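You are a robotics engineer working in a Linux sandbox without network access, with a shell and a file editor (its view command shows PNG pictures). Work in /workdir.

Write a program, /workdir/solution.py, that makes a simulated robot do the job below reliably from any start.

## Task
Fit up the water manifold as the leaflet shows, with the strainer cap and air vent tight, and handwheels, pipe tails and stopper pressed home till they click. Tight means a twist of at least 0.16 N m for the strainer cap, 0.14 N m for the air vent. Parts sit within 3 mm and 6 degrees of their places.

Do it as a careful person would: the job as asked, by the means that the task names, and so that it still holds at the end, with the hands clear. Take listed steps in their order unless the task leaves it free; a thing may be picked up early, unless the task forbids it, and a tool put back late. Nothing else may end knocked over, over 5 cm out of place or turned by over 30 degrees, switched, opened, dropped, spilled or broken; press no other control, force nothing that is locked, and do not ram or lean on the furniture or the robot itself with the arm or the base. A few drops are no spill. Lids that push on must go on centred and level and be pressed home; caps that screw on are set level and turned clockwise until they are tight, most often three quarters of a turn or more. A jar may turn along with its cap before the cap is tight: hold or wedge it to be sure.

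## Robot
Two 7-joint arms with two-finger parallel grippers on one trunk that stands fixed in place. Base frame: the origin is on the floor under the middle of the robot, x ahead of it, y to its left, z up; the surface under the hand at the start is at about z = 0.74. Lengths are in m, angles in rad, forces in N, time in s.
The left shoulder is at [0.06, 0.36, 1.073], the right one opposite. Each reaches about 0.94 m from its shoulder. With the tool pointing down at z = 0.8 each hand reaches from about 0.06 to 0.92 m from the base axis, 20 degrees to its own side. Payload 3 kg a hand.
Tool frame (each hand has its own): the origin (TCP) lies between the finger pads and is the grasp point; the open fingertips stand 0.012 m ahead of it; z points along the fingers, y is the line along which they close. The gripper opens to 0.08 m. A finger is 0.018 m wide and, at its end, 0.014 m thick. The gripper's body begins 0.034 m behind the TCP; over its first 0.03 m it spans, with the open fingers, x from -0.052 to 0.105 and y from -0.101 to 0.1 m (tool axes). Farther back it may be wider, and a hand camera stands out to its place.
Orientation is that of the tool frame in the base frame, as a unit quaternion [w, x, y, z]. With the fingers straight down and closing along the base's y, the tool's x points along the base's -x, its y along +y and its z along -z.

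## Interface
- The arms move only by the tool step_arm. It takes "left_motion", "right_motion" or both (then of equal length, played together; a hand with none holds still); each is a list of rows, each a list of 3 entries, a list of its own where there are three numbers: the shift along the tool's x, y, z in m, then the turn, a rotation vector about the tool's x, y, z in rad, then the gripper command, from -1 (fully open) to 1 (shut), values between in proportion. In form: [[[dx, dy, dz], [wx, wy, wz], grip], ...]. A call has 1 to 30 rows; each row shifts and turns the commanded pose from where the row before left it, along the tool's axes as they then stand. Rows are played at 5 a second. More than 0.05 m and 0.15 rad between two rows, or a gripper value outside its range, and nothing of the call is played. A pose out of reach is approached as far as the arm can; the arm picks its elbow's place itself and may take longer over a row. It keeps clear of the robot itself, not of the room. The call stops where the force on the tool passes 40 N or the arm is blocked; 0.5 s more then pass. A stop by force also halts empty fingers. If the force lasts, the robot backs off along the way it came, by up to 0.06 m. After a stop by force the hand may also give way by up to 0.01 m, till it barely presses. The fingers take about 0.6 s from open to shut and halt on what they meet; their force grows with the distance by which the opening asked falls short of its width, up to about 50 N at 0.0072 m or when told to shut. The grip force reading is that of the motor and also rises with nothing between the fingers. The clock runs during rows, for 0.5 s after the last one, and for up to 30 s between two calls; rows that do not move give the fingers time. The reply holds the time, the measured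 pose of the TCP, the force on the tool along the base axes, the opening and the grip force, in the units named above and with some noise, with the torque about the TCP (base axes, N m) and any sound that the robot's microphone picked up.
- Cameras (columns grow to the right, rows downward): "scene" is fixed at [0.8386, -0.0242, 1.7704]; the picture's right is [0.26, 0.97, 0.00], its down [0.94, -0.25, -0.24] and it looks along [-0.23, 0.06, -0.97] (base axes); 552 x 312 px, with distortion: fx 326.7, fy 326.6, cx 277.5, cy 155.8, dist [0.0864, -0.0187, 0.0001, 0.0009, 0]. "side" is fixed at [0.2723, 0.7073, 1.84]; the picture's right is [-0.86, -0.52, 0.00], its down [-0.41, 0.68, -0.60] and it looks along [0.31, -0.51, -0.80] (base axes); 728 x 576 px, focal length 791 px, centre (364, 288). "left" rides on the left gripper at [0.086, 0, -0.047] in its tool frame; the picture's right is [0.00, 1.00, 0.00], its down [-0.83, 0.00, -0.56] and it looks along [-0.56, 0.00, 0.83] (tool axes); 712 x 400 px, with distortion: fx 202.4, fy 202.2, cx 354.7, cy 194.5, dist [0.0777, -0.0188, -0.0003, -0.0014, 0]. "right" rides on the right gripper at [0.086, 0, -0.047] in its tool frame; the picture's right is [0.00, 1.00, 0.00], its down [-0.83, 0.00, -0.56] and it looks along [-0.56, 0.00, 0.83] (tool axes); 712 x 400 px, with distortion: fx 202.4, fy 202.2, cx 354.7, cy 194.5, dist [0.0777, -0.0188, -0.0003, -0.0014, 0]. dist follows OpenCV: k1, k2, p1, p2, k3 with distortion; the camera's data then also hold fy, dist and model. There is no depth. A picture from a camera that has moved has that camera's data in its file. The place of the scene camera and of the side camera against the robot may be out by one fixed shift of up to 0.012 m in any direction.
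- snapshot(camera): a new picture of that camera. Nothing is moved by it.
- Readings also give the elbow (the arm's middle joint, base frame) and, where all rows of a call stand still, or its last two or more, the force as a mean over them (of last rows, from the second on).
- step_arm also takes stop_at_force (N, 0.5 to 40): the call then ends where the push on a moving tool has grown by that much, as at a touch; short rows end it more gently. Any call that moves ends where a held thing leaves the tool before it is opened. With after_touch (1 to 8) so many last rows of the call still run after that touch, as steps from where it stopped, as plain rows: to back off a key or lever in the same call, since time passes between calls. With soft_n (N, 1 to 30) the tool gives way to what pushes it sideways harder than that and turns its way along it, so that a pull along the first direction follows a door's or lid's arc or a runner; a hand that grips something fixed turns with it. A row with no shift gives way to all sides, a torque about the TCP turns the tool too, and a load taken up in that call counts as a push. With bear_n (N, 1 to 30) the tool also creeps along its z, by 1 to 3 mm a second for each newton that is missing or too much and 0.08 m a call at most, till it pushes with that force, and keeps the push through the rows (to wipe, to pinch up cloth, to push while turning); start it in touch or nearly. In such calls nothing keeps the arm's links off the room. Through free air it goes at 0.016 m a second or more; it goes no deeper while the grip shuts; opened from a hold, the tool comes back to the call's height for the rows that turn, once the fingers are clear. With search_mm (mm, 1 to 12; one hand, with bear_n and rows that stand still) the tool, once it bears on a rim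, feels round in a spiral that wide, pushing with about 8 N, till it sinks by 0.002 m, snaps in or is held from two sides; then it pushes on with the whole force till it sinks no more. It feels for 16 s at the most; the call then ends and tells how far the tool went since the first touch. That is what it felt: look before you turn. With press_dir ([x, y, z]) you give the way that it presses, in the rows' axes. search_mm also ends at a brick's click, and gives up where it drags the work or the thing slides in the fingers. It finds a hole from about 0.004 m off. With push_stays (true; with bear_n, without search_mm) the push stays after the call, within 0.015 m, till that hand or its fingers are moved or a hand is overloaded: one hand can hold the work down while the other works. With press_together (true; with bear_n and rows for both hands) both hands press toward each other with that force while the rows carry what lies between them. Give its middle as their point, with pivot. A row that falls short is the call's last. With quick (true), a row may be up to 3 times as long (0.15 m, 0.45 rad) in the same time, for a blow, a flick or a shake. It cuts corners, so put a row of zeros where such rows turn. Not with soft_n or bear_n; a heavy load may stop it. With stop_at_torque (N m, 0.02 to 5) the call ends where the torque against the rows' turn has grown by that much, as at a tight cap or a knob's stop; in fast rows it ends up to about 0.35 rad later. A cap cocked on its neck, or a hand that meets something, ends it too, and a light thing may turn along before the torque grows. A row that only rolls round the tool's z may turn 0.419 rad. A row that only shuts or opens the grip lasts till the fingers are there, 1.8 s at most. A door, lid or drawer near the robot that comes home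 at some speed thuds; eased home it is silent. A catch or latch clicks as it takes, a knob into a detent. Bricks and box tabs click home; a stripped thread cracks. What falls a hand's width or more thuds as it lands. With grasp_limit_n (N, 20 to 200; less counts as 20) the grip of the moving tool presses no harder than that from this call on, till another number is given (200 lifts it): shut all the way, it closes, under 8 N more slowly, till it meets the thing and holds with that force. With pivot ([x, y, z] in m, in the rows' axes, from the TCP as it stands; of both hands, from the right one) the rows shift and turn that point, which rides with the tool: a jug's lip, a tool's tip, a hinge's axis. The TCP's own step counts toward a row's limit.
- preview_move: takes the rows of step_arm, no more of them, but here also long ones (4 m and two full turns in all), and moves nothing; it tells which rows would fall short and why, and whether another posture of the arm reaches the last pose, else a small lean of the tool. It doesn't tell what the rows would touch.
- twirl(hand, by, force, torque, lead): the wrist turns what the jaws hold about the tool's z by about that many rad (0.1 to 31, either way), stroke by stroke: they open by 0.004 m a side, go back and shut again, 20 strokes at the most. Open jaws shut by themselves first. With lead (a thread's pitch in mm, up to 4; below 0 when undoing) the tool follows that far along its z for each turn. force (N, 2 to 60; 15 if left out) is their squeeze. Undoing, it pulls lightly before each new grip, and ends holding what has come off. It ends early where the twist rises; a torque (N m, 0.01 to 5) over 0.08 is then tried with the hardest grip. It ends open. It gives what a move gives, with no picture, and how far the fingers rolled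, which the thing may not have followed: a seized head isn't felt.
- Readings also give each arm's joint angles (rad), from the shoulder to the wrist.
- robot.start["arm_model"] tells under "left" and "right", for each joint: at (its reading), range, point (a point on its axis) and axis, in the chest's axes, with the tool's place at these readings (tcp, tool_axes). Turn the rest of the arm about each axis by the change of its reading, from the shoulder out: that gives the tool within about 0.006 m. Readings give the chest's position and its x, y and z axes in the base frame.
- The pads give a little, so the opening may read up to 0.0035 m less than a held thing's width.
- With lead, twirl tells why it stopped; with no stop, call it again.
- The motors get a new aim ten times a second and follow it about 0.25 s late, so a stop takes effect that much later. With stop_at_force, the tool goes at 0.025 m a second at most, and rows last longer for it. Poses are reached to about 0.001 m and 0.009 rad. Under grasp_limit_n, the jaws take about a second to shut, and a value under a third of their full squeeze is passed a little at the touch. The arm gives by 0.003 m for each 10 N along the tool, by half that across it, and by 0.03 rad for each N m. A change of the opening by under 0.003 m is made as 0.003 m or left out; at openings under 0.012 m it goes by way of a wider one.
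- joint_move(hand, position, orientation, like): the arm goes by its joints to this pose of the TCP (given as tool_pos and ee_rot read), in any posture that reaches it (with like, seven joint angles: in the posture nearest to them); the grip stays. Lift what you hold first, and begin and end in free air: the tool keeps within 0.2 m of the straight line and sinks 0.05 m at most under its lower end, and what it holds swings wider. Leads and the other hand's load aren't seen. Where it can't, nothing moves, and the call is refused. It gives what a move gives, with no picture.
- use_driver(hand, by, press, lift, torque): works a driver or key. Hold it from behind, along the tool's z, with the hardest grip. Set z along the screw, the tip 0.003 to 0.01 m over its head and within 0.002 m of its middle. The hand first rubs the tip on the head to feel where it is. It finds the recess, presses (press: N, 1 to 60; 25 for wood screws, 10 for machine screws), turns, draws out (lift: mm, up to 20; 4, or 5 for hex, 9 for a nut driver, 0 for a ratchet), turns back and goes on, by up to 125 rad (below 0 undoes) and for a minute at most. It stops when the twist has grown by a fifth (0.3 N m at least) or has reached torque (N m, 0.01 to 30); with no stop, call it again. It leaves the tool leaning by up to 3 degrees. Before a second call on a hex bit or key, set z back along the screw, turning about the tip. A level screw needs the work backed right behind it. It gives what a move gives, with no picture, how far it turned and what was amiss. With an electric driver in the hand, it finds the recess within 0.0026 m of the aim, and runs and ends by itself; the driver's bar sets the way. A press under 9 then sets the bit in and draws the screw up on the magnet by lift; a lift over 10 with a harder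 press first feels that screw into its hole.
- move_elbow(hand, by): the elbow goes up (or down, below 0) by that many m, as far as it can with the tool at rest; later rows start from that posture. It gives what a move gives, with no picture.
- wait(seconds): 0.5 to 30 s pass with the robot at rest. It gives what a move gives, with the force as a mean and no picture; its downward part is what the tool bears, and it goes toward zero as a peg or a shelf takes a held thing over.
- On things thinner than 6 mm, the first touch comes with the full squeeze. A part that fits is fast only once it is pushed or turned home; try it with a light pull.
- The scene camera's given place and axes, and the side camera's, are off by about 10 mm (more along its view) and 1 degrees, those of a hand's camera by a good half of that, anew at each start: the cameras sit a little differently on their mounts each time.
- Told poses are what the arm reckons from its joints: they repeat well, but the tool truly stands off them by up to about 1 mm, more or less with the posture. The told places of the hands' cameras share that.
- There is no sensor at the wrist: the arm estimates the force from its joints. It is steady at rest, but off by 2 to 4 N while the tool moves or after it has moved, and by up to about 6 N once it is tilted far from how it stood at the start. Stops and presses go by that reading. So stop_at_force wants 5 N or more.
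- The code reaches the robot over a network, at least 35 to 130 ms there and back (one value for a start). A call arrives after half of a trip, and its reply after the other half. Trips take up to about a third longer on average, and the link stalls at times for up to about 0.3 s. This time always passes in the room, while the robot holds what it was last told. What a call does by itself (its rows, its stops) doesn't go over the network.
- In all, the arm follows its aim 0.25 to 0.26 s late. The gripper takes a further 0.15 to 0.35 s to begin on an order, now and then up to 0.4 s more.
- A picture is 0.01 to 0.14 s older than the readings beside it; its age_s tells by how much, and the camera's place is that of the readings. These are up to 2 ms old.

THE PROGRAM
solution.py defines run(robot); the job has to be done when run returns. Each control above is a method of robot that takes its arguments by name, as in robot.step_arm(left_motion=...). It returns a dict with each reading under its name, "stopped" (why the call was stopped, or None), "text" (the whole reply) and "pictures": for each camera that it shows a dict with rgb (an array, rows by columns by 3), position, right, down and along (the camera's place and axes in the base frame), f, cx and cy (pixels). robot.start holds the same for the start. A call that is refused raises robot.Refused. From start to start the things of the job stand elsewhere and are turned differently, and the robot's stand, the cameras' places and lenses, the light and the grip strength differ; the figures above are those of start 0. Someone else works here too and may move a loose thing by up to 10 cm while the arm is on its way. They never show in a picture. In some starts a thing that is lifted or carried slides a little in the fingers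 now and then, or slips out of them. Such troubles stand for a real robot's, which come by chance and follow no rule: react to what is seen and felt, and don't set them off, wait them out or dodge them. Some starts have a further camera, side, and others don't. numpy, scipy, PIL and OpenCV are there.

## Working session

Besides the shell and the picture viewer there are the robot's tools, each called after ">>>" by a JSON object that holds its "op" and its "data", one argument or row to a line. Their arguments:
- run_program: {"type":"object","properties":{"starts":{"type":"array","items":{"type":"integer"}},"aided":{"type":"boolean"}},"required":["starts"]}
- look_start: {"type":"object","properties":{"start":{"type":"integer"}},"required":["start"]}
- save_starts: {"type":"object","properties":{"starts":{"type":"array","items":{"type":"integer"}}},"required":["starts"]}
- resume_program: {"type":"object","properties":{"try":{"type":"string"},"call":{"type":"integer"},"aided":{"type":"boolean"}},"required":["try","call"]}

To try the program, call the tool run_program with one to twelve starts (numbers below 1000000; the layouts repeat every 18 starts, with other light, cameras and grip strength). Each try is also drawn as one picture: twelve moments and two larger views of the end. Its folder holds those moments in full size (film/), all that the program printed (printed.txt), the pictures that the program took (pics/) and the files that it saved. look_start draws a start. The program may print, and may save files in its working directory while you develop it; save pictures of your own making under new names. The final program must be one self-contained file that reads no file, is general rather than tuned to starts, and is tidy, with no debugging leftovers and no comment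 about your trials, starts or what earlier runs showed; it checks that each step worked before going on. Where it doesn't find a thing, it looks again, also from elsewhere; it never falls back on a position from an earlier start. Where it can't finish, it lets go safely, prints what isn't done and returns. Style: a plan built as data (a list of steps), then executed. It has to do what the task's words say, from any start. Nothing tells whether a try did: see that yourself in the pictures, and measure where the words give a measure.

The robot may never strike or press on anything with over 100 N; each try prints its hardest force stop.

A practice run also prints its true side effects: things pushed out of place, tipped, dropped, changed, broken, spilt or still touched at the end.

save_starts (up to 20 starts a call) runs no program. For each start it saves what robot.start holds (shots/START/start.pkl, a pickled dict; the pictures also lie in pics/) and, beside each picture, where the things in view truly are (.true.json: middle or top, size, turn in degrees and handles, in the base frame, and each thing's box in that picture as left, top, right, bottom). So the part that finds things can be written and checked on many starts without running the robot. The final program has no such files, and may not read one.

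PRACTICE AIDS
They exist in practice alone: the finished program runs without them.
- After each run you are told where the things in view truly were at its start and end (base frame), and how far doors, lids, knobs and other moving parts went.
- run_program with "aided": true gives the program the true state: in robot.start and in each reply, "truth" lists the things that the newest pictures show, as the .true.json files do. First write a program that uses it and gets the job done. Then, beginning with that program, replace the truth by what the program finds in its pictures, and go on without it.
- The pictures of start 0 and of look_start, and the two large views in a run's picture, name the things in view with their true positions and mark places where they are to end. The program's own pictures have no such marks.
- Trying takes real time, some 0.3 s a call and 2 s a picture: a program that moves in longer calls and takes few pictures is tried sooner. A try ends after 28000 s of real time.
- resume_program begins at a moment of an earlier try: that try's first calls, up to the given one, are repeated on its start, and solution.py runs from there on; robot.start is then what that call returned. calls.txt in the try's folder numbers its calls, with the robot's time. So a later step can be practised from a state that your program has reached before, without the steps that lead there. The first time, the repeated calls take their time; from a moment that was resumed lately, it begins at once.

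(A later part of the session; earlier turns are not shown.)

```bash
cd /workdir; cat src/g_job.py
```

```text
# ---------------------------------------------------------------- the plan

@dataclass(frozen=True)
class Step:
    """Fit a part to a seat, whose mouth is given in the manifold's axes.

    means: "lower", "screw" or "press". entered, home: how far its foot lies under the mouth
    once it has found the seat, and at the end. twist: what counts as tight.
    """
    part: str
    mouth: np.ndarray
    means: str
    entered: float
    home: float
    twist: float = 0.0


def leaflet_plan():
    """The leaflet's pictures in their order; within a picture the order of the steps is free."""
    colours = ("blue", "green", "yellow", "black")
    plugs = [f"{colour} pipe tail" for colour in colours[:3]] + ["stopper"]
    return [
        [Step("strainer", POT, "lower", 40 * MM, 40 * MM)],
        [Step("strainer cap", POT, "screw", 3 * MM, 8 * MM, twist=0.16), Step("air vent", STUD, "screw", 4 * MM, 10 * MM, twist=0.14)],
        [Step(f"{colour} handwheel", spindle, "press", 9 * MM, 10.5 * MM) for colour, spindle in zip(colours, SPINDLES)],
        [Step(plugs[k], OUTLETS[k], "press", 19 * MM, 20.5 * MM) for k in (0, 1, 3, 2)],
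    ]


# Where the left hand looks from (x, y, z, yaw, pitch); the right hand mirrors them.
SURVEY = [(0.55, 0.42, 0.95, 0, -30), (0.70, 0.42, 0.95, 0, -5), (0.68, 0.32, 0.95, 70, -20), (0.68, 0.22, 0.95, -80, -15),
          (0.68, 0.06, 0.95, 0, 0), (0.55, 0.10, 0.95, -40, -25), (0.55, 0.20, 0.93, 60, 10)]
SECOND_SURVEY = [(0.50, 0.30, 0.95, -70, -20), (0.78, 0.40, 0.96, -20, 0), (0.72, 0.45, 0.95, 90, -10), (0.72, 0.15, 0.96, -140, -10),
                 (0.60, 0.0, 0.95, 30, -15)]
PARK = (0.45, 0.50, 1.05, 0, 0)
HOVER = 0.06
SLIDE = 0.016
YAWS = range(0, 360, 10)
EASY = 4
SEATED = 3.5 * MM


# ---------------------------------------------------------------- choosing grips

@dataclass
class Grip:
    cost: float
    arm: Arm
    tool: Pose
    width: float
    opening: float


def cheapest(options):
    return min((option for option in options if option.cost < math.inf), key=lambda option: option.cost, default=None)


def pinch(shape, hold):
    """The width at which the pads meet a part that sits so in the tool, or None if they would meet it badly."""
    if abs(hold.axis[1]) > 0.9:
        return shape.length
    heights = np.arange(0.5 * MM, shape.length, MM)
    local = hold @ (heights[:, None] * UP)
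    radii = shape.radii(heights)[(abs(local[:, 0]) < 9 * MM) & (local[:, 2] > -8 * MM) & (local[:, 2] < 11 * MM)]
    if np.sum(radii > radii.max(initial=0) - 0.6 * MM) < 6:
        return None
    return 2 * radii.max() if gap(hand_boxes(2 * radii.max() + 2 * MM), hold @ shape.skin - 1.2 * MM * UP) > -0.6 * MM else None


def tilt_of(axis):
    return math.degrees(math.acos(np.clip(axis[2], -1, 1)))


def heading(axis):
    return math.degrees(math.atan2(axis[1], axis[0]))


def upright(pose):
    return pose.axis[2] > 0.95


def lying(pose):
    return abs(pose.axis[2]) < 0.9


class Planner:
    """Works out where the tools can go, given what is known about the table."""

    def __init__(self, scene, arms):
        self.scene, self.arms = scene, arms

    def headroom(self, tool, opening):
        corners = tool @ box_points(hand_boxes(opening))
        return np.min(corners[:, 2] - self.scene.ground(corners, 4 * MM))

    @staticmethod
    def grip(arm, tool, width, obstacles):
        """The arm's grip of this width at this pose, with the opening that suits the room there; it costs more the harder it is."""
        strain = arm.strain(tool) + arm.strain(tool.shifted(HOVER * UP)) / 4
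        strain += 0.1 * angle_between(arm.pose, tool) + 0.3 * np.linalg.norm(arm.pose.place - tool.place)
        best = Grip(math.inf, arm, tool, width, width)
        if strain == math.inf or not arm.wrist_clears(tool, obstacles):
            return best
        local = tool.inverse() @ obstacles
        for spare in (8 * MM, 5 * MM, 3 * MM):
            opening = min(0.08, width + 2 * spare)
            clear = min(gap(hand_boxes(opening), local), gap(hand_boxes(width), local))
            if clear > MM:
                best = cheapest([best, Grip(strain + 2 * MM / min(clear, spare) + MM / clear, arm, tool, width, opening)])
            if clear > 8 * MM:
                break
        return best

    def grips(self, part, heights, pitches, yaws=YAWS, shallow=0.0, obstacles=None):
        """Grips whose fingers close across the part at these heights."""
        obstacles = self.scene.obstacles(part) if obstacles is None else obstacles
        obstacles = obstacles[np.linalg.norm(obstacles - part.middle(), axis=1) < 0.38]
        for height, pitch in itertools.product(heights, pitches):
            point, width = part.pose @ (UP * height), None
            for yaw in yaws:
                axes = tool_axes(yaw, pitch)
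                if not lying(part.pose):
                    axes = turn(np.cross(UP, part.pose.axis * np.sign(part.pose.axis[2]))) @ axes
                back = max(shallow, (1.5 * MM - self.headroom(Pose(point, axes), 2 * part.shape.radius + 0.01)) / -axes[2, 2])
                tool = Pose(point - back * axes[:, 2], axes)
                if width is None or back > shallow:
                    width = pinch(part.shape, tool.inverse() @ part.pose)
                for arm in self.arms if width and back < 9 * MM else ():
                    grip = self.grip(arm, tool, width, obstacles)
                    if grip.cost < math.inf:
                        yield replace(grip, cost=grip.cost + abs(pitch) / 20 + back / (6 * MM))

    def placing(self, arm, part, hold, width, target):
        """The best grip for putting the part, held so, at the upright target."""
        obstacles = self.scene.obstacles(part)
        obstacles = obstacles[np.linalg.norm(obstacles - target.place, axis=1) < 0.38]
        tools = [target @ Pose(np.zeros(3), turn(UP * angle)) @ hold.inverse() for angle in np.radians(YAWS)]
        return cheapest(self.grip(arm, tool, width, obstacles) for tool in tools if self.headroom(tool, width + 0.01) > 0.5 * MM)

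    def seat(self, step):
        return standing(self.scene.manifold @ (step.mouth - UP * step.home))

    def fitting_grip(self, part, step):
        """A grip with which one arm can take the standing part and fit it, too."""
        best = {}
        for pitch in (0,) if step.means == "screw" else (0, 10, 20, 30):
            for grip in self.grips(part, [part.shape.grip], [pitch]):
                best[grip.arm, pitch] = min(best.get((grip.arm, pitch), grip), grip, key=lambda each: each.cost)
        options = []
        for grip in best.values():
            placing = self.placing(grip.arm, part, grip.tool.inverse() @ part.pose, grip.width, self.seat(step))
            if placing:
                options.append(replace(grip, cost=grip.cost + placing.cost))
        return cheapest(options)

    def fitting_cost(self, arm, part, step):
        """How well this arm could fit the part if it stood within easy reach."""
        costs = [math.inf]
        for pitch in (0,) if step.means == "screw" else (0, 10, 20, 30):
            hold = Pose(UP * part.shape.grip, tool_axes(0, pitch)).inverse()
            placing = self.placing(arm, part, hold, 2 * part.shape.radius, self.seat(step))
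            costs += [placing.cost + pitch / 20] if placing else []
        return min(costs)

    def giving_grip(self, part):
        """A grip near the foot that leaves the top to the other hand."""
        if not lying(part.pose):
            return cheapest(self.grips(part, [part.shape.give - 3.5 * MM], [0]))
        yaw, pitch = heading(part.pose.axis), 90 - tilt_of(part.pose.axis)
        return cheapest(self.grips(part, [part.shape.give, part.shape.give - 4 * MM], [pitch, pitch + 10, pitch + 20], [yaw]))

    def plain_grip(self, part, obstacles=None):
        """A grip that will move the part: steep and deep if that is easy, else leaning further, or with the fingertips only."""
        shape, yaw, options = part.shape, heading(part.pose.axis), []
        for pitches, shallow in ((0, 10, 20), 0), ((-50, -40, -30, -20, -10, 30, 40, 50), 0), (range(-50, 51, 10), 7 * MM):
            if lying(part.pose):
                options += self.grips(part, np.linspace(4 * MM, shape.length - 4 * MM, 7), pitches, [yaw, yaw + 180], shallow, obstacles)
                ends = self.grips(part, [shape.length / 2] if shape.length < 0.065 else [], pitches, [yaw + 90, yaw - 90], shallow, obstacles)
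                options += [replace(grip, cost=grip.cost + 2) for grip in ends]
            else:
                heights = [shape.grip, shape.grip + 3 * MM] if upright(part.pose) else shape.give + np.array([-6.5, -3.5, 6]) * MM
                options += self.grips(part, heights, pitches, YAWS, shallow, obstacles)
            if any(grip.cost < EASY for grip in options):
                break
        return cheapest(options)

    def skew_grips(self, part, obstacles):
        """Grips that stand askew over a lying part, which swings into line as the fingers shut."""
        for height, skew in itertools.product(np.linspace(0.25, 0.75, 4) * part.shape.length, np.radians((20, -20, 35, -35))):
            point = part.pose @ (UP * height)
            swung = replace(part, pose=Pose(point, turn(UP * skew)) @ part.pose.shifted(-point))
            yaw = heading(swung.pose.axis)
            for grip in self.grips(swung, [height], range(-40, 51, 10), [yaw, yaw + 180], 2 * MM, obstacles):
                wide = self.grip(grip.arm, grip.tool, grip.width / math.cos(skew) + 0.02 * abs(math.tan(skew)), obstacles)
                if gap(hand_boxes(wide.opening), grip.tool.inverse() @ part.pose @ part.shape.skin) > 1.5 * MM:
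                    yield replace(grip, cost=grip.cost + wide.cost + 4 * abs(skew), opening=wide.opening)

    def any_grip(self, part):
        """A plain grip, else a skew one; at a pinch the hand may dent the cloth."""
        for dent in (0.0, 0.03, 0.06):
            obstacles = self.scene.obstacles(part, dent)
            grip = self.plain_grip(part, obstacles) or cheapest(self.skew_grips(part, obstacles) if lying(part.pose) else [])
            if grip:
                return grip
        return None

    def within_grasp(self, part):
        grip = part.pose and self.plain_grip(part)
        return grip and grip.cost < EASY

    def resting(self, arm, next_arm):
        """Where the held part is put down for the next arm: upright if the grip allows it, else in any way that it can rest."""
        part, obstacles = arm.held, self.scene.obstacles()
        spots, room = self.scene.free_spots()
        costs = 0.06 / np.minimum(room, 0.09) + np.linalg.norm(spots - arm.pose.place, axis=1)
        for each in (arm, next_arm):
            far = np.linalg.norm((spots - each.shoulder)[:, :2], axis=1)
            costs += 20 * np.maximum(0, far - 0.73) + 20 * np.maximum(0, 0.56 - far)
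        for tilt in (0, *(90 - math.degrees(rise) for rise in part.shape.lying), 90, 180):
            pitch = min(np.arange(-50, 70, 0.5), key=lambda each: abs(tilt_of(tool_axes(0, each) @ arm.hold.axis) - tilt) + abs(each) / 10)
            if abs(tilt_of(tool_axes(0, pitch) @ arm.hold.axis) - tilt) > 4:
                continue
            options = []
            for index, yaw in itertools.product(np.argsort(costs)[:120:8], YAWS[::2]):
                axes = tool_axes(yaw, pitch) @ arm.hold.axes
                spot, axis = spots[index], axes[:, 2]
                target = Pose((spot - axis * part.shape.length / 2) * [1, 1, 0] + UP * (spot[2] + part.shape.lowest(axis[2])), axes)
                tool = target @ arm.hold.inverse()
                drop = max(0.0, MM - self.headroom(tool, arm.width + 0.016))
                if drop < (6 * MM if lying(target) else MM) and arm.strain(tool) < math.inf:
                    grip = self.grip(arm, tool.shifted(drop * UP), arm.width, obstacles)
                    options.append((grip.cost + costs[index], grip, replace(part, pose=target)))
            grips = []
            for cost, grip, placed in sorted(options, key=lambda option: option[0]):
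                if cost < min((each.cost - 1 for each in grips), default=math.inf):
                    then = self.giving_grip(placed) if tilt else cheapest(
                        each for each in self.grips(placed, [part.shape.grip], [0], YAWS[::3]) if each.arm is next_arm)
                    grips += [replace(grip, cost=cost + then.cost)] if then else []
            if grips:
                return cheapest(grips)
        raise Trouble(f"there is no room to put the {part.name} down")

    def handing(self, giver, taker):
        """Where the two tools meet to pass the held part: (cost, giver's tool, the taker's tool in the part's axes, opening)."""
        part, shape = giver.held, giver.held.shape
        giving = giver.hold.inverse() @ box_points(hand_boxes(giver.width), 4 * MM)
        takes = []
        for yaw in heading(giver.hold.inverse().axes[:, 1]) + np.arange(0, 360, 90):
            for height in max(shape.grip, shape.give + 0.02) + np.arange(0, 12, 1.5) * MM:
                take = Pose(UP * height, tool_axes(yaw))
                width = pinch(shape, take.inverse())
                if width and min(gap(hand_boxes(width + extra), take.inverse() @ giving) for extra in (0, 0.008, 0.016)) > 2.5 * MM:
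                    takes.append((take, width))
                    break
        obstacles, options = self.scene.obstacles(part), []
        for rise, angle in itertools.product(np.radians((0, 15, 30, 45, 60)), np.radians(range(0, 360, 30))):
            axes = along(UP, np.array([0, taker.side * math.cos(rise), math.sin(rise)])).axes @ turn(UP * angle)
            for (take, width), height in itertools.product(takes, (0.88, 0.92, 0.96, 1.0)):
                pose = Pose(np.array([0.53, 0, height]), axes)
                tools = (giver, pose @ giver.hold.inverse()), (taker, pose @ take)
                cost = sum(arm.strain(tool) + (1 + tool.axis[2]) ** 2 for arm, tool in tools) + 8 * (height - 0.88)
                options.append((cost, tools, take, width))
        for cost, tools, take, width in sorted(options, key=lambda option: option[0]):
            if cost < math.inf and all(gap(hand_boxes(0.06), each.inverse() @ obstacles) > 0.02 and self.headroom(each, 0.06) > 0.03
                                       for _, tool in tools for each in (tool, tool.shifted(-HOVER * tool.axis))):
                return tools[0][1], take, width
        raise Trouble(f"there is no way to pass the {part.name} to the other hand")

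    def route(self, arm, end, obstacles):
        """Poses that lead up, across as low as is clear, and down to the end."""
        start, boxes = arm.pose, hand_boxes(arm.opening)
        if arm.held:
            load = arm.hold @ arm.held.shape.skin
            boxes = np.vstack([boxes, [[load.min(0), load.max(0) + SLIDE * UP]]])
        corners = box_points(boxes)
        for height in np.arange(min(max(start.place[2], end.place[2]), 0.95), 1.2, 0.015):
< truncated lines 279-390 >
...how a part that is held by its top now sits in the fingers; tells whether it has slid."""
        if arm.hold.axis[2] > -0.7:
            return False
        slid = slid_hold(arm.held, arm.hold, view)
        arm.hold = slid or arm.hold
        if arm.held.shape is TAIL:
            tool = Pose(view.tool_place, view.tool_axes)
            pose, spread = tool @ arm.hold, freedom((0.7, 0.5, 1), (0, 4, 0), tool.axes)
            arm.hold = tool.inverse() @ Pose(*refine([view], arm.held.probes, pose.place, pose.axes, spread, pivot=arm.hold.inverse().place))
        return bool(slid)

    def measure_manifold(self, arm, view):
        """Takes the manifold's place from this view, or from further ones if it is not where it was; tells whether this view did."""
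        known = self.scene.manifold
        view.screen(np.vstack([self.scene.obstacles()] + ([arm.pose @ arm.hold @ arm.held.shape.skin] if arm.held else [])))
        seen = Pose(*refine([view], manifold_probes, known.place, known.axes, freedom((4, 4, 0.5), (0.15, 0.15, 2)), (9, 5, 3, 2)))
        if manifold_fits(view, seen):
            self.scene.move_manifold(seen)
            return True
        view.screen(np.zeros((0, 3)))
        views = [view] + self.circle_round(arm, known.place + 0.1 * UP, 3)
        seen = find_manifold(views)
        if fit_score(views, manifold_probes, seen) < 0.4:
            raise Trouble("the manifold is not where it was")
        self.scene.move_manifold(seen)
        return False

    # ---- handling

    def take(self, grip, part):
        arm = grip.arm
        self.travel(arm, grip.tool.shifted(HOVER / 2 * UP))
        arm.open(grip.opening)
        stopped = arm.line(grip.tool, stop_at_force=9)
        if stopped and np.linalg.norm(arm.pose.place - grip.tool.place) > 2.5 * MM:
            raise Trouble(f"the fingers met something on the way down to the {part.name}")
        if not arm.shut(grip.width):
            raise Trouble(f"the fingers shut at {arm.opening / MM:.0f} mm on the {part.name}")
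        hold = arm.pose.inverse() @ part.pose
        if abs(hold.axis[1]) < 0.9:
            point = hold @ (UP * hold.inverse().place[2])
            axes = turn(np.cross(hold.axis, unit(hold.axis * [1, 0, 1]))) @ hold.axes
            hold = Pose(point * [1, 0, 1] - axes[:, 2] * hold.inverse().place[2], axes)
        part.unsure |= part.shape is TAIL and lying(part.pose)
        arm.held, arm.hold, arm.width, part.pose = part, hold, grip.width, None
        self.rig.clicked = False

    def put_down(self, arm, next_arm):
        """Sets the held part on a free spot."""
        part = arm.held
        for _ in range(3):
            grip = self.planner.resting(arm, next_arm)
            self.travel(arm, grip.tool.shifted(UP * (SLIDE + 0.014)))
            before = arm.hold
            if not self.check_hold(arm, arm.look()) and angle_between(before, arm.hold) < 0.03:
                break
        arm.line(grip.tool.shifted(-0.01 * UP), stride=0.003, stop_at_force=5)
        part.pose = grip.tool @ arm.hold
        arm.open(grip.opening)
        arm.shift(HOVER * UP)

    @staticmethod
    def aligned(arm, target):
        """The tool pose, turned as little as may be from the present one, that brings the held part's foot and axis to the target's."""
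        now = arm.pose @ arm.hold
        swing = np.cross(now.axis, target.axis)
        return Pose(target.place, turn(unit(swing) * math.asin(np.linalg.norm(swing))) @ now.axes) @ arm.hold.inverse()

    def hand_over(self, giver):
        """Passes the held part to the other hand, which takes it by the top."""
        part, taker = giver.held, self.other(giver)
        tool, take, width = self.planner.handing(giver, taker)
        self.travel(giver, tool)
        taker.open(width + 0.016)
        meeting = giver.pose @ giver.hold @ take
        self.travel(taker, meeting.shifted(-0.14 * meeting.axis))
        taker.line(meeting.shifted(-0.03 * meeting.axis))
        if taker.line(meeting, stop_at_force=10) or not taker.shut(width):
            taker.open(width + 0.016)
            taker.shift(-0.14 * taker.pose.axis)
            raise Trouble(f"the {taker.hand} hand did not get hold of the {part.name}")
        taker.held, taker.hold, taker.width = part, take.inverse(), width
        giver.open(giver.width + 0.014)
        giver.shift(-0.1 * giver.pose.axis)
        self.park(giver)
        return taker

    def fetch(self, step):
        """Ends with the part upright in a hand that can fit it, and returns that arm."""
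        part, planner, fresh = self.parts[step.part], self.planner, False
        for _ in range(14):
            if part.pose is None:
                raise Trouble(f"the {part.name} is no longer where it was")
            ready = planner.fitting_grip(part, step) if upright(part.pose) else planner.giving_grip(part)
            grip = ready or planner.any_grip(part)
            if not grip:
                raise Trouble(f"the fingers cannot get at the {part.name}")
            arm = grip.arm
            self.alone(arm)
            if fresh is not arm:
                arm.open(0.08)
                self.travel(arm, grip.tool.shifted(HOVER * UP))
                fresh = self.confirm(arm, part) and arm
                continue
            axis, fresh = part.pose.axis, False
            fitter = min(self.arms, key=lambda each: planner.fitting_cost(each, part, step))
            self.take(grip, part)
            arm.shift(0.03 * UP)
            if ready and axis[2] > 0.95:
                return arm
            if ready:
                self.put_down(self.hand_over(arm), fitter)
            else:
                self.put_down(arm, fitter if axis[2] > 0.9 else arm)
        raise Trouble(f"the {part.name} could not be brought into a hand")

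    # ---- fitting

    def depth(self, arm, step):
        return (self.scene.manifold @ step.mouth - (arm.pose @ arm.hold).place)[2]

    def insert(self, arm, step):
        """Lowers the held part into its seat, feeling for it if it lands on the rim; returns the grip there."""
        part, measured = arm.held, False
        for _ in range(6):
            grip = self.planner.placing(arm, part, arm.hold, arm.width, self.planner.seat(step).shifted(2 * MM * UP))
            if not grip:
                raise Trouble(f"the hand has no room to fit the {part.name}")
            self.travel(arm, grip.tool.shifted(UP * (step.home + SLIDE + 0.012)))
            view = arm.look()
            self.check_hold(arm, view)
            measured = not measured and not self.measure_manifold(arm, view)
            if measured:
                continue
            tool = self.aligned(arm, standing(self.scene.manifold @ step.mouth))
            if angle_between(tool, arm.pose) > 0.06 or np.linalg.norm((tool.place - arm.pose.place)[:2]) > 0.008:
                continue
            for height in (7 * MM, 2 * MM, -step.home - 7 * MM):
                if arm.line(tool.shifted(height * UP), stride=0.003, stop_at_force=6):
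                    break
            if self.depth(arm, step) < min(step.entered / 2, step.entered - 1.5 * MM):
                arm.rest(bear_n=8, search_mm=3, press_dir=(-UP @ arm.pose.axes).tolist())
                if step.entered > 0.01:
                    arm.shift(-UP * max(MM, step.home + 7 * MM - self.depth(arm, step)), stride=0.003, stop_at_force=6)
            if 0.65 * step.entered < self.depth(arm, step) < step.home + 4 * MM:
                return grip
            arm.shift(UP * (max(0.0, self.depth(arm, step)) + 0.016))
        raise Trouble(f"the {part.name} did not find its seat")

    def regrip(self, step):
        """Takes hold of a part that was left in its seat; returns the grip."""
        part = self.parts[step.part]
        grip = self.planner.fitting_grip(replace(part, pose=self.planner.seat(step)), step)
        if grip:
            self.alone(grip.arm)
            grip.arm.open(0.08)
            self.travel(grip.arm, grip.tool.shifted(0.05 * UP))
            grip = self.see_in_seat(grip.arm, step) is not None and self.planner.fitting_grip(part, step)
        if not grip:
            raise Trouble(f"the {part.name} is nowhere to be seen")
        self.alone(grip.arm)
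        self.take(grip, part)
        return grip

    def press_home(self, arm, step):
        """Presses harder and harder till the part clicks; if it never does, a light pull tells whether it is fast already."""
        for force, stride in (25, 0.002), (38, 0.002), (40, 0.005):
            aim = arm.pose.shifted(-UP * (0.028 + max(0.0, step.home - self.depth(arm, step))))
            if not arm.line(aim, stride, stop_at_force=force):
                arm.shift(arm.pose.place - aim.place)
            if self.rig.clicked:
                return
        if not arm.shift(8 * MM * UP, stride=0.0005, stop_at_force=8):
            if arm.held.unsure:
                arm.hold = arm.held.upended(arm.hold)
            raise Trouble(f"the {arm.held.name} did not click")
        arm.shift(-2 * MM * UP)

    def screw_tight(self, arm, step):
        """Turns the part clockwise till the twist rises well over what counts as tight."""
        part = arm.held
        part.pose, arm.held = arm.pose @ arm.hold, None
        for _ in range(3):
            reply = self.rig.call("twirl", hand=arm.hand, by=31, force=20, torque=2 * step.twist, lead=1.5)
            arm.grip = 1 - arm.opening / 0.04
            if reply["stopped"]:
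                break
        if "torque" not in (reply["stopped"] or ""):
            raise Trouble(f"the {part.name} did not come tight: {reply['stopped']}")

    def draw_near(self, step):
        """Slides the manifold a little toward an arm if neither can reach a screwed seat from straight above."""
        seat = self.scene.manifold @ step.mouth
        toward = min(((arm.shoulder - seat) * [1, 1, 0] for arm in self.arms), key=np.linalg.norm)
        if np.linalg.norm(toward) < 0.792:
            return
        by = unit(toward) * min(np.linalg.norm(toward) - 0.782, 0.04 - np.linalg.norm(self.drawn))
        options = []
        for outlet in OUTLETS:
            handle = Part("outlet", OUTLET, "brass", standing(self.scene.manifold @ (outlet - UP * OUTLET.length)))
            obstacles = self.scene.obstacles()
            obstacles = obstacles[np.linalg.norm((obstacles - handle.pose.place)[:, :2], axis=1) > OUTLET.radius + 1.5 * MM]
            options += [replace(grip, cost=grip.cost + 5 * np.linalg.norm(outlet - step.mouth))
                        for grip in self.planner.grips(handle, [OUTLET.length], (0, 10, 20), obstacles=obstacles)]
        grip = cheapest(options)
        if not grip:
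            raise Trouble("the manifold is out of reach")
        arm, handle = grip.arm, self.scene.manifold.inverse() @ grip.tool
        self.alone(arm)
        arm.open(grip.opening)
        self.travel(arm, grip.tool.shifted(0.04 * UP))
        if not self.measure_manifold(arm, arm.look()):
            self.travel(arm, (self.scene.manifold @ handle).shifted(0.04 * UP))
        if arm.line(self.scene.manifold @ handle, stop_at_force=9) or not arm.shut(grip.width):
            raise Trouble("the fingers did not get hold of the manifold")
        before = arm.pose.place
        arm.shift(by, stride=0.005, stop_at_force=30)
        self.drawn += arm.pose.place - before
        self.scene.move_manifold(self.scene.manifold.shifted(arm.pose.place - before))
        arm.open(grip.opening)
        arm.shift(HOVER * UP)
        self.measure_manifold(arm, arm.look())

    def see_in_seat(self, arm, step):
        """Looks for the part in its seat; tells how far it stands above its place, or None if it is not there."""
        part, views = self.parts[step.part], [arm.look()]
        for more in (0, 2):
            views += self.circle_round(arm, self.planner.seat(step).place + UP * part.shape.length, more)
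            self.measure_manifold(arm, views[-1])
            for view in views:
                view.screen(self.scene.obstacles(part))
            rise = rise_in_seat(part, self.planner.seat(step), step.home, views)
            if rise is not None and abs(rise) < 0.7 * SEATED:
                break
        part.pose = None if rise is None else self.planner.seat(step).shifted(rise * UP)
        return rise

    def fit(self, step):
        part = self.parts[step.part]
        if step.means == "screw":
            self.draw_near(step)
        grip = self.insert(self.fetch(step), step) if part.pose else self.regrip(step)
        arm = grip.arm
        if step.means == "press":
            self.press_home(arm, step)
        elif step.means == "screw":
            self.screw_tight(arm, step)
        arm.open(grip.opening)
        part.pose = self.planner.seat(step)
        arm.shift(0.05 * UP)
        arm.open(0.08)
        rise = self.see_in_seat(arm, step)
        if rise is None or rise > SEATED:
            raise Trouble(f"the {part.name} is not seen at its place")
        part.pose, part.fitted = self.planner.seat(step), True

    def work_through(self, steps):
        """Does these steps, the easy ones first; after a setback it reads the table afresh and tries again."""
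        setbacks, upset = 0, False
        while steps := [step for step in steps if not self.parts[step.part].fitted]:
            try:
                if upset:
                    self.let_go()
                    self.survey()
                    upset = False
                self.fit(next((step for step in steps if self.planner.within_grasp(self.parts[step.part])), steps[setbacks % len(steps)]))
            except Trouble as trouble:
                setbacks, upset = setbacks + 1, True
                if setbacks > 6:
                    raise
                print(f"Setback: {trouble}; trying again.")

    def let_go(self):
        """Puts down what the hands hold, and lifts them clear."""
        for arm in self.arms:
            if arm.held:
                try:
                    arm.shift(0.03 * UP)
                    self.alone(arm)
                    self.put_down(arm, arm)
                except Trouble:
                    if arm.held:
                        arm.shift(UP * (TABLE - arm.pose.place[2]), stop_at_force=6)
            if arm.pose.place[2] < 0.9:
                arm.open(arm.opening + 0.008)
                arm.shift(0.05 * UP)

    def stand_back(self):
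        self.let_go()
        for arm in self.arms:
            self.park(arm)


def run(robot):
    fitter, plan = Fitter(robot), leaflet_plan()
    try:
        try:
            fitter.start()
            for steps in plan:
                fitter.work_through(steps)
        finally:
            fitter.stand_back()
    except Trouble as trouble:
        print(f"Stopping: {trouble}.")
    missing = [part.name for part in fitter.scene.parts if not part.fitted]
    print("Not fitted: " + ", ".join(missing) + "." if missing else "The manifold is fitted up.")
```

```bash
cd /workdir; sed -n 272,395p src/g_job.py; cat dev/dry.py; cat dev/hooks.py
```

```text
        """Poses that lead up, across as low as is clear, and down to the end."""
        start, boxes = arm.pose, hand_boxes(arm.opening)
        if arm.held:
            load = arm.hold @ arm.held.shape.skin
            boxes = np.vstack([boxes, [[load.min(0), load.max(0) + SLIDE * UP]]])
        corners = box_points(boxes)
        for height in np.arange(min(max(start.place[2], end.place[2]), 0.95), 1.2, 0.015):
            rising, sinking = ([arm.eased(each) for each in straight(pose, pose.shifted(UP * max(0.0, height - pose.place[2])))]
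                               for pose in (start, end))
            first, last = rising[-1], sinking[-1]
            across = arm.path(first, last)
            if all(gap(boxes, pose.inverse() @ obstacles) > 0.014 and (pose @ corners)[:, 2].min() > BOARD_TOP + 0.014
                   and arm.wrist_clears(pose, obstacles) for pose in [first] + across + arm.path(first, last, 0.015)):
                return joined([start] + rising + across + sinking[-2::-1] + [end])
        raise Trouble(f"the {arm.hand} hand has no clear way to its next pose")


# ---------------------------------------------------------------- doing the job

class Fitter:
    def __init__(self, robot):
        self.rig = Rig(robot)
        self.arms = [Arm(self.rig, hand) for hand in HANDS]
        self.scene = Scene(make_parts())
        self.planner = Planner(self.scene, self.arms)
        self.parts = {part.name: part for part in self.scene.parts}
        self.drawn = np.zeros(3)

    def other(self, arm):
        return self.arms[arm is self.arms[0]]

    # ---- moving

    @staticmethod
    def station(arm, x, y, z, yaw, pitch):
        return Pose(np.array([x, arm.side * y, z]), tool_axes(arm.side * yaw, pitch))

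    def travel(self, arm, end):
        """Takes the tool to a pose in free air, over whatever is in between."""
        end, known = arm.eased(end), self.scene.leaflet is not None
        for _ in range(4):
            stopped = arm.play(self.planner.route(arm, end, self.scene.obstacles(arm.held)) if known else arm.path(arm.pose, end))
            if np.linalg.norm(arm.pose.place - end.place) < 6 * MM and angle_between(arm.pose, end) < 0.03:
                return
            if stopped and ("force" in stopped or "outside" in stopped):
                break
            arm.mend_posture()
        raise Trouble(f"the {arm.hand} hand did not get to its pose ({stopped})")

    def park(self, arm):
        home = self.station(arm, *PARK)
        if np.linalg.norm(arm.pose.place - home.place) > 0.02:
            self.travel(arm, home)
            arm.mend_posture()

    def alone(self, arm):
        self.park(self.other(arm))

    # ---- looking

    def tour(self, stations):
        views = []
        for arm in self.arms:
            self.alone(arm)
            arm.open(0.08)
            for station in stations:
                self.travel(arm, self.station(arm, *station))
                views.append(arm.look())
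        return views

    def start(self):
        views = self.tour(SURVEY)
        cameras = [arm.camera for arm in self.arms]
        balance(views, cameras)
        calibrate(views, cameras)
        self.survey(views)

    def survey(self, views=None):
        """Reads the whole table afresh, from further places too if something is missing."""
        views = views or self.tour(SURVEY)
        self.scene.read(views)
        if not all(part.pose for part in self.scene.parts):
            more = self.tour(SECOND_SURVEY)
            self.scene.read(more + views)

    def circle_round(self, arm, point, count):
        """Pictures of a point from other sides."""
        views, obstacles = [], self.scene.obstacles(arm.held)
        facing = heading(-arm.pose.axes[:, 0])
        for swing in (70, -70, 140, -140, 35, -35, 0):
            tools = [Pose(point + UP * height - level(math.radians(facing + swing)) * back, tool_axes(facing + swing, pitch))
                     for back, pitch in ((0, 0), (0.06, 10), (0.12, 25)) for height in (0.11, 0.15)]
            tool = next((tool for tool in tools if arm.strain(tool) < 2 and gap(hand_boxes(0.08), tool.inverse() @ obstacles) > 0.02), None)
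            if tool and len(views) < count:
                self.travel(arm, tool)
                views.append(arm.look())
        return views

    def confirm(self, arm, part):
        """Measures the part from close by; tells whether it is still about where it was."""
        before = part.pose
        views = [arm.look()]
        if lying(before):
            views += self.circle_round(arm, part.middle(), 1)
        shifts = grid(np.arange(-24, 25, 3) * MM, np.arange(-24, 25, 3) * MM, [0.0]).reshape(-1, 3)
        for more in (0, 2):
            views += self.circle_round(arm, part.middle(before), more)
            guesses = before, before.shifted(shifts[likeness(part, before, views, shifts).argmax()])
            pose = max((self.scene.settle(part, guess, views, (6, 3, 2)) for guess in guesses), key=lambda each: match(part, each, views))
            if match(part, pose, views) > 0.75:
                part.pose = pose
                break
        else:
            self.scene.find([part], views, np.linalg.norm((FLOOR_PLAN - before.place)[..., :2], axis=2) < 0.16)
        return part.pose and np.linalg.norm(part.middle() - part.middle(before)) < 6 * MM and part.pose.axis @ before.axis > 0.98

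    @staticmethod
    def check_hold(arm, view):
        """Looks how a part that is held by its top now sits in the fingers; tells whether it has slid."""
        if arm.hold.axis[2] > -0.7:
            return False
        slid = slid_hold(arm.held, arm.hold, view)
        arm.hold = slid or arm.hold
        if arm.held.shape is TAIL:
"""Dry run: a perfect robot, no vision. Prints the plan's course and any clash."""
from load import *
import math, traceback
from scipy.spatial.transform import Rotation
MM=S.MM
start0=pickle.load(open(glob.glob('/workdir/shots/*/start.pkl')[0],'rb'))
V=os.environ.get('V')
class Fake:
    class Refused(Exception): pass
    def __init__(s,n):
        s.start=dict(start0); s.state=dict(s.start); s.notes=[]; s.rows=0; s.looks=0; s.f=None; s.clash={}
    def put(s,h,p):
        x,y,z,w=Rotation.from_matrix(p.axes).as_quat(); s.state[h+'_tool_pos']=p.place; s.state[h+'_ee_rot']=[w,x,y,z]
    def reply(s,**k): return dict(s.state,stopped=None,text='',**{})|k
    def check(s,arm,p):
        sc=s.f.scene; boxes=S.hand_boxes(arm.opening); cur=s.cur
        obst=sc.obstacles(arm.held)
        g=S.gap(boxes,p.inverse()@obst)
        if g<-1.0*MM: s.clash[cur,'hand']=min(s.clash.get((cur,'hand'),0),round(g*1e3,1))
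        o=s.f.other(arm); g=S.gap(boxes,p.inverse()@(o.pose@S.box_points(S.hand_boxes(o.opening),0.006)))
        if g<1*MM: s.clash[cur,'arms']=min(s.clash.get((cur,'arms'),1),round(g*1e3,1))
        l,b,_=arm.posture(p.place,p.axis)
        if np.linalg.norm(l)>0.719 or b<0.36 or b>2.7 or not -3.55<arm.roll(p,near=s.state[arm.hand+'_joint angles'][6])<2.0: s.clash[cur,'reach']=s.clash.get((cur,'reach'),0)+1
        if s.f.planner.headroom(p,arm.opening)<-9*MM: s.clash[cur,'ground']=1
    def step_arm(s,left_motion=None,right_motion=None,**k):
        h='left' if left_motion else 'right'; arm=s.f.arms[h=='right']; p=arm.pose; text=''; stopped=None
        for sh,sp,g in left_motion or right_motion:
            assert np.linalg.norm(sh)<=0.05 and (np.linalg.norm(sp)<=0.15 or np.linalg.norm(sp[:2])<1e-6 and abs(sp[2])<=0.419),(sh,sp)
            q=p@S.Pose(np.array(sh),S.turn(sp)); s.rows+=1
            if 'stop_at_force' in k and arm.held and np.linalg.norm(sh)>0:
                part=q@arm.hold; seat=s.f.planner.seat(s.step)
                if np.linalg.norm((part.place-seat.place)[:2])<3*MM:
                    if part.place[2]<seat.place[2]-MM: stopped='force'; text='heard a snap'; break
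                elif (part@arm.held.shape.skin)[:,2].min()<s.f.scene.ground(part.place)-MM: stopped='force'; break
            p=q
            s.state[h+'_opening']=(arm.held and arm.width) or (1-g)*0.04
            s.state[h+'_joint angles']=[0,0,0,0,0,1]+[arm.roll(p,near=s.state[h+'_joint angles'][6])]
            if np.linalg.norm(sh)+np.linalg.norm(sp)>0: s.check(arm,p)
            if 'stop_at_torque' in k: stopped='torque'; break
        s.put(h,p); return s.reply(text=text,stopped=stopped)
    def move_elbow(s,**k): return s.reply()
    def twirl(s,**k): return s.reply(stopped='torque')
def dry(n):
    R=Fake(n); F=S.Fitter; known=pickle.load(open(folder(n)+'/scene.pkl','rb'))
    def start(f):
        R.f=f; R.cur='start'
        for p,q in zip(f.scene.parts,known.parts): p.pose=q.pose
        f.scene.__dict__.update({k:v for k,v in known.__dict__.items() if k!='parts'})
        for arm in f.arms: R.put(arm.hand,f.station(arm,*S.PARK)); R.state[arm.hand+'_joint angles']=[0,0,0,0,0,1]+[arm.roll(f.station(arm,*S.PARK))]
        f.rig.reply=R.reply()
    def look(arm): R.looks+=1
    def shut(arm,w,*a,**k): arm.grip=1.0; R.state[arm.hand+'_opening']=w; arm.rig.reply=R.reply(); return True
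    def confirm(f,arm,part):
        R.looks+=1
        if S.lying(part.pose): f.circle_round(arm,part.middle(),1)
        return True
    F.start=start; S.Arm.look=look; S.Arm.shut=shut; F.confirm=confirm; F.check_hold=staticmethod(lambda *a:False); F.measure_manifold=lambda f,*a:True
    F.see_in_seat=lambda *a:0.0; F.survey=lambda f,*a:R.notes.append('SURVEY')
    if not hasattr(F,'_o'): F._o={k:getattr(F,k) for k in ('fit','take','put_down','hand_over','insert','draw_near')}
    def wrap(name,note):
        def g(f,*a):
            t=note(f,*a)
            if t: R.notes.append(t)
            R.cur=(R.step.part,name); return F._o[name](f,*a)
        setattr(F,name,g)
    def onfit(f,step): R.step=step; return '|'+''.join(w[0] for w in step.part.split())+':'
    tilt=lambda p: round(S.tilt_of(-p.axis))
    wrap('fit',onfit); wrap('take',lambda f,g,p:f"{g.arm.hand[0].upper()}{tilt(g.tool) or ''}"+(f'({g.cost:.0f})' if g.cost>4 else '')+('' if p.name==R.step.part else '*'+p.name))
    wrap('put_down',lambda f,*a:'p'); wrap('hand_over',lambda f,*a:'h'); wrap('insert',lambda f,*a:''); wrap('draw_near',lambda f,*a:'')
    if os.environ.get('ONLY'):
        fit=F.fit
        def only(f,step):
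            if step.part in os.environ['ONLY'].split(','): return fit(f,step)
            p=f.parts[step.part]; p.pose=f.planner.seat(step); p.fitted=True
        F.fit=only
    t=time.time()
    try: S.run(R)
    except Exception: print(traceback.format_exc()[-400:])
    print(n%18,''.join(R.notes),f'rows {R.rows} looks {R.looks} {time.time()-t:.0f}s moved {np.linalg.norm(R.f.drawn)*1e3:.0f}',{k:float(v) for k,v in R.clash.items()} or '',flush=True)
def T(p): return f"{np.round(p.place*1e3)} z{p.axis.round(2)} x{p.axes[:,0].round(2)}"
if V:
    def spy(cls,name,show):
        f=getattr(cls,name)
        def g(s,*a,**k):
            try: r=f(s,*a,**k)
            except S.Trouble as e: print(name,'!!',e); raise
            print(name,show(r,s,*a)); return r
        setattr(cls,name,g)
    G=lambda r,s,p,*a: f"part {T(p.pose)} -> "+(f"{r.arm.hand} {r.cost:.1f} {T(r.tool)}" if r else 'None')
    for k in ('giving_grip','any_grip','fitting_grip'): spy(S.Planner,k,G)
    spy(S.Planner,'resting',lambda r,s,arm,*a:f"{r.cost:.1f} {T(r.tool)} hold {T(arm.hold)}")
if __name__=='__main__':
    for n in map(int,sys.argv[1:]): dry(n)


# ======== development hooks (not part of the final program)
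import pickle as _pk, time as _time, traceback as _tb
np.set_printoptions(precision=2, suppress=True, linewidth=220)
_G = dict(n=0, calls=0, depth=0, truth=None, fitter=None)
def _log(*a): print(f"[{_G['calls']}|{_G['fitter'].rig.reply['time'] if _G['fitter'] else 0:.0f}]" + ' ' * _G['depth'], *a)
def _ps(p): return 'None' if p is None else f"{p.place*1e3} z{p.axis}"
def _tool(p): return f"{np.round(p.place*1e3,1)} yaw {math.degrees(math.atan2(-p.axes[1,0],-p.axes[0,0])):.0f} tilt {math.degrees(math.acos(np.clip(-p.axes[2,2],-1,1))):.1f}"
_call = Rig.call
def _c(self, control, **k):
    _G['calls'] += 1
    r = _call(self, control, **k)
    h = k.get('hand') or ('left' if 'left_motion' in k else 'right')
    q = r[h + '_joint angles']; arm = _G['fitter'].arms[h == 'right']
    with open('joints.txt', 'a') as jf: print(_G['calls'], h, *q, round(arm.posture(arm.pose.place, arm.pose.axis)[1], 2), round(arm.roll(arm.pose, near=q[6]), 2), round(tilt_of(-arm.pose.axis)), file=jf)
    opts = {a: b for a, b in k.items() if 'motion' not in a and a not in ('hand', 'press_dir')}
    t = [l[:150] for l in r['text'].split('\n') if not l.startswith(('left_', 'right_', 'chest', 'time', 'stops so far')) and 'joints allow' not in l]
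    t = [l.split(':')[0] + ' FORCE' if 'force on the tool changed by as much' in l else l for l in t]
    if (opts or t) and not (control == 'move_elbow'):
        _log('  .', control, h, opts, np.array(r[h + '_tool_pos']) * 1e3, 'F', r[h + '_contact_force'], 'o', r[h + '_opening'], t)
    return r
Rig.call = _c
class _Spy:
    def __init__(s, robot): s.robot = robot; s.start = robot.start; s.Refused = robot.Refused
    def __getattr__(s, n): return getattr(s.robot, n)
    def snapshot(s, **k):
        r = s.robot.snapshot(**k); _G['calls'] += 1; _G['truth'] = r.get('truth'); _G['pic'] = r['pictures'][k['camera']]
        return r
_look = Arm.look
def _l(self):
    v = _look(self); v.reading = self.pose.shifted(-self.offset); v.n = _G['n']; _G['n'] += 1
    p = dict(_G['pic']); p['jpg'] = cv2.imencode('.png', p.pop('rgb'))[1]
    sc = _G['fitter'].scene
    _pk.dump(dict(pic=p, hand=self.hand, opening=v.opening, cam=dict(self.camera.__dict__), truth=_G['truth'], call=_G['calls'], reading=(v.reading.place, v.reading.axes),
                  held=self.held and (self.held.name, self.hold.place, self.hold.axes), manifold=sc.manifold and (sc.manifold.place, sc.manifold.axes),
                  parts={q.name: (q.pose.place, q.pose.axes) for q in sc.parts if q.pose}), open(f'w{v.n:03d}.pkl', 'wb'))
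    return v
Arm.look = _l
def _true(part, c):
    kind = 'handwheel' if 'wheel' in part.name else 'pipe tail' if 'tail' in part.name else 'blanking stopper' if 'stopper' in part.name else part.name
    T = [t for t in _G['truth'] or [] if t['name'] == kind]
    if not T: return ''
    t = min(T, key=lambda t: np.linalg.norm(c - t['centre'])); return f"| vs truth {(c - t['centre']) * 1e3} tilt {t['tilt']}"
def _wrap(cls, name, before=None, after=None):
    f = getattr(cls, name)
    if isinstance(cls.__dict__[name], staticmethod): f = (lambda h: lambda self, *a, **k: h(*a, **k))(f)
    def g(self, *a, **k):
        if before: _log(name, before(self, *a, **k))
        _G['depth'] += 1
        try: r = f(self, *a, **k)
        finally: _G['depth'] -= 1
        if after: _log(name, '->', after(r, self, *a, **k))
        return r
    setattr(cls, name, g)
_wrap(Fitter, 'fit', lambda s, st: '==================== ' + st.part)
_wrap(Fitter, 'survey', lambda s, *a: '', lambda r, s, *a: f"manifold {_ps(s.scene.manifold)} " + '; '.join(f"{p.name} {None if p.pose is None else np.round(p.middle()*1e3).tolist()}" for p in s.scene.loose()))
_wrap(Fitter, 'confirm', None, lambda r, s, arm, p: f"w{_G['n']-1} {r} {_ps(p.pose)} {_true(p, p.middle()) if p.pose else ''}")
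_wrap(Fitter, 'take', lambda s, g, p: f"{g.arm.hand} {p.name} {_tool(g.tool)} cost {g.cost:.1f} w {g.width*1e3:.0f}/{g.opening*1e3:.0f}")
_wrap(Fitter, 'put_down', lambda s, arm, nxt: f"{arm.hand} for {nxt.hand}", lambda r, s, arm, nxt: _tool(arm.pose))
_wrap(Fitter, 'hand_over', lambda s, g: g.hand)
_wrap(Planner, 'handing', None, lambda r, s, *a: f"{_tool(r[0])} take {_tool(r[1])}")
_wrap(Fitter, 'check_hold', None, lambda r, s, arm, v: f"w{v.n} {'SLID' if r else 'ok'} hold {_ps(arm.hold)} {_true(arm.held, arm.held.middle(Pose(v.tool_place, v.tool_axes) @ arm.hold))}")
_wrap(Fitter, 'measure_manifold', None, lambda r, s, arm, v: f"w{v.n} {'' if r else 'REFOUND'} {fit_score([v], manifold_probes, (m := s.scene.manifold)):.2f} {m.place[:2]*1e3} yaw {math.degrees(math.atan2(m.axes[1,0], m.axes[0,0])):.2f} off {arm.offset*1e3}")
_wrap(Fitter, 'depth', None, lambda r, s, arm, st: f"{r*1e3:.1f} lateral {((arm.pose @ arm.hold).place - s.scene.manifold @ st.mouth)[:2]*1e3} {_tool(arm.pose)}")
_wrap(Fitter, 'see_in_seat', None, lambda r, s, arm, st: f"w{_G['n']-1} " + ('NOT SEEN' if r is None else f"rise {r*1e3:.1f} {_true(s.parts[st.part], s.parts[st.part].middle())}"))
_wrap(Fitter, 'regrip', lambda s, st: '')
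_init = Fitter.__init__
def _i(self, robot): _init(self, robot); _G['fitter'] = self
Fitter.__init__ = _i
_run = run
def run(robot):
    import sys, io
    out = sys.stdout
    class Tee:
        def write(s, t): f.write(t); f.flush()
        def flush(s): pass
    f = open('log.txt', 'w'); sys.stdout = Tee()
    try: _run(_Spy(robot))
    except Exception: print(_tb.format_exc())
    finally: sys.stdout = out; f.close()
    print('\n'.join([l.rstrip()[:160] for l in open('log.txt') if not l.startswith('[')][-8:]))
```

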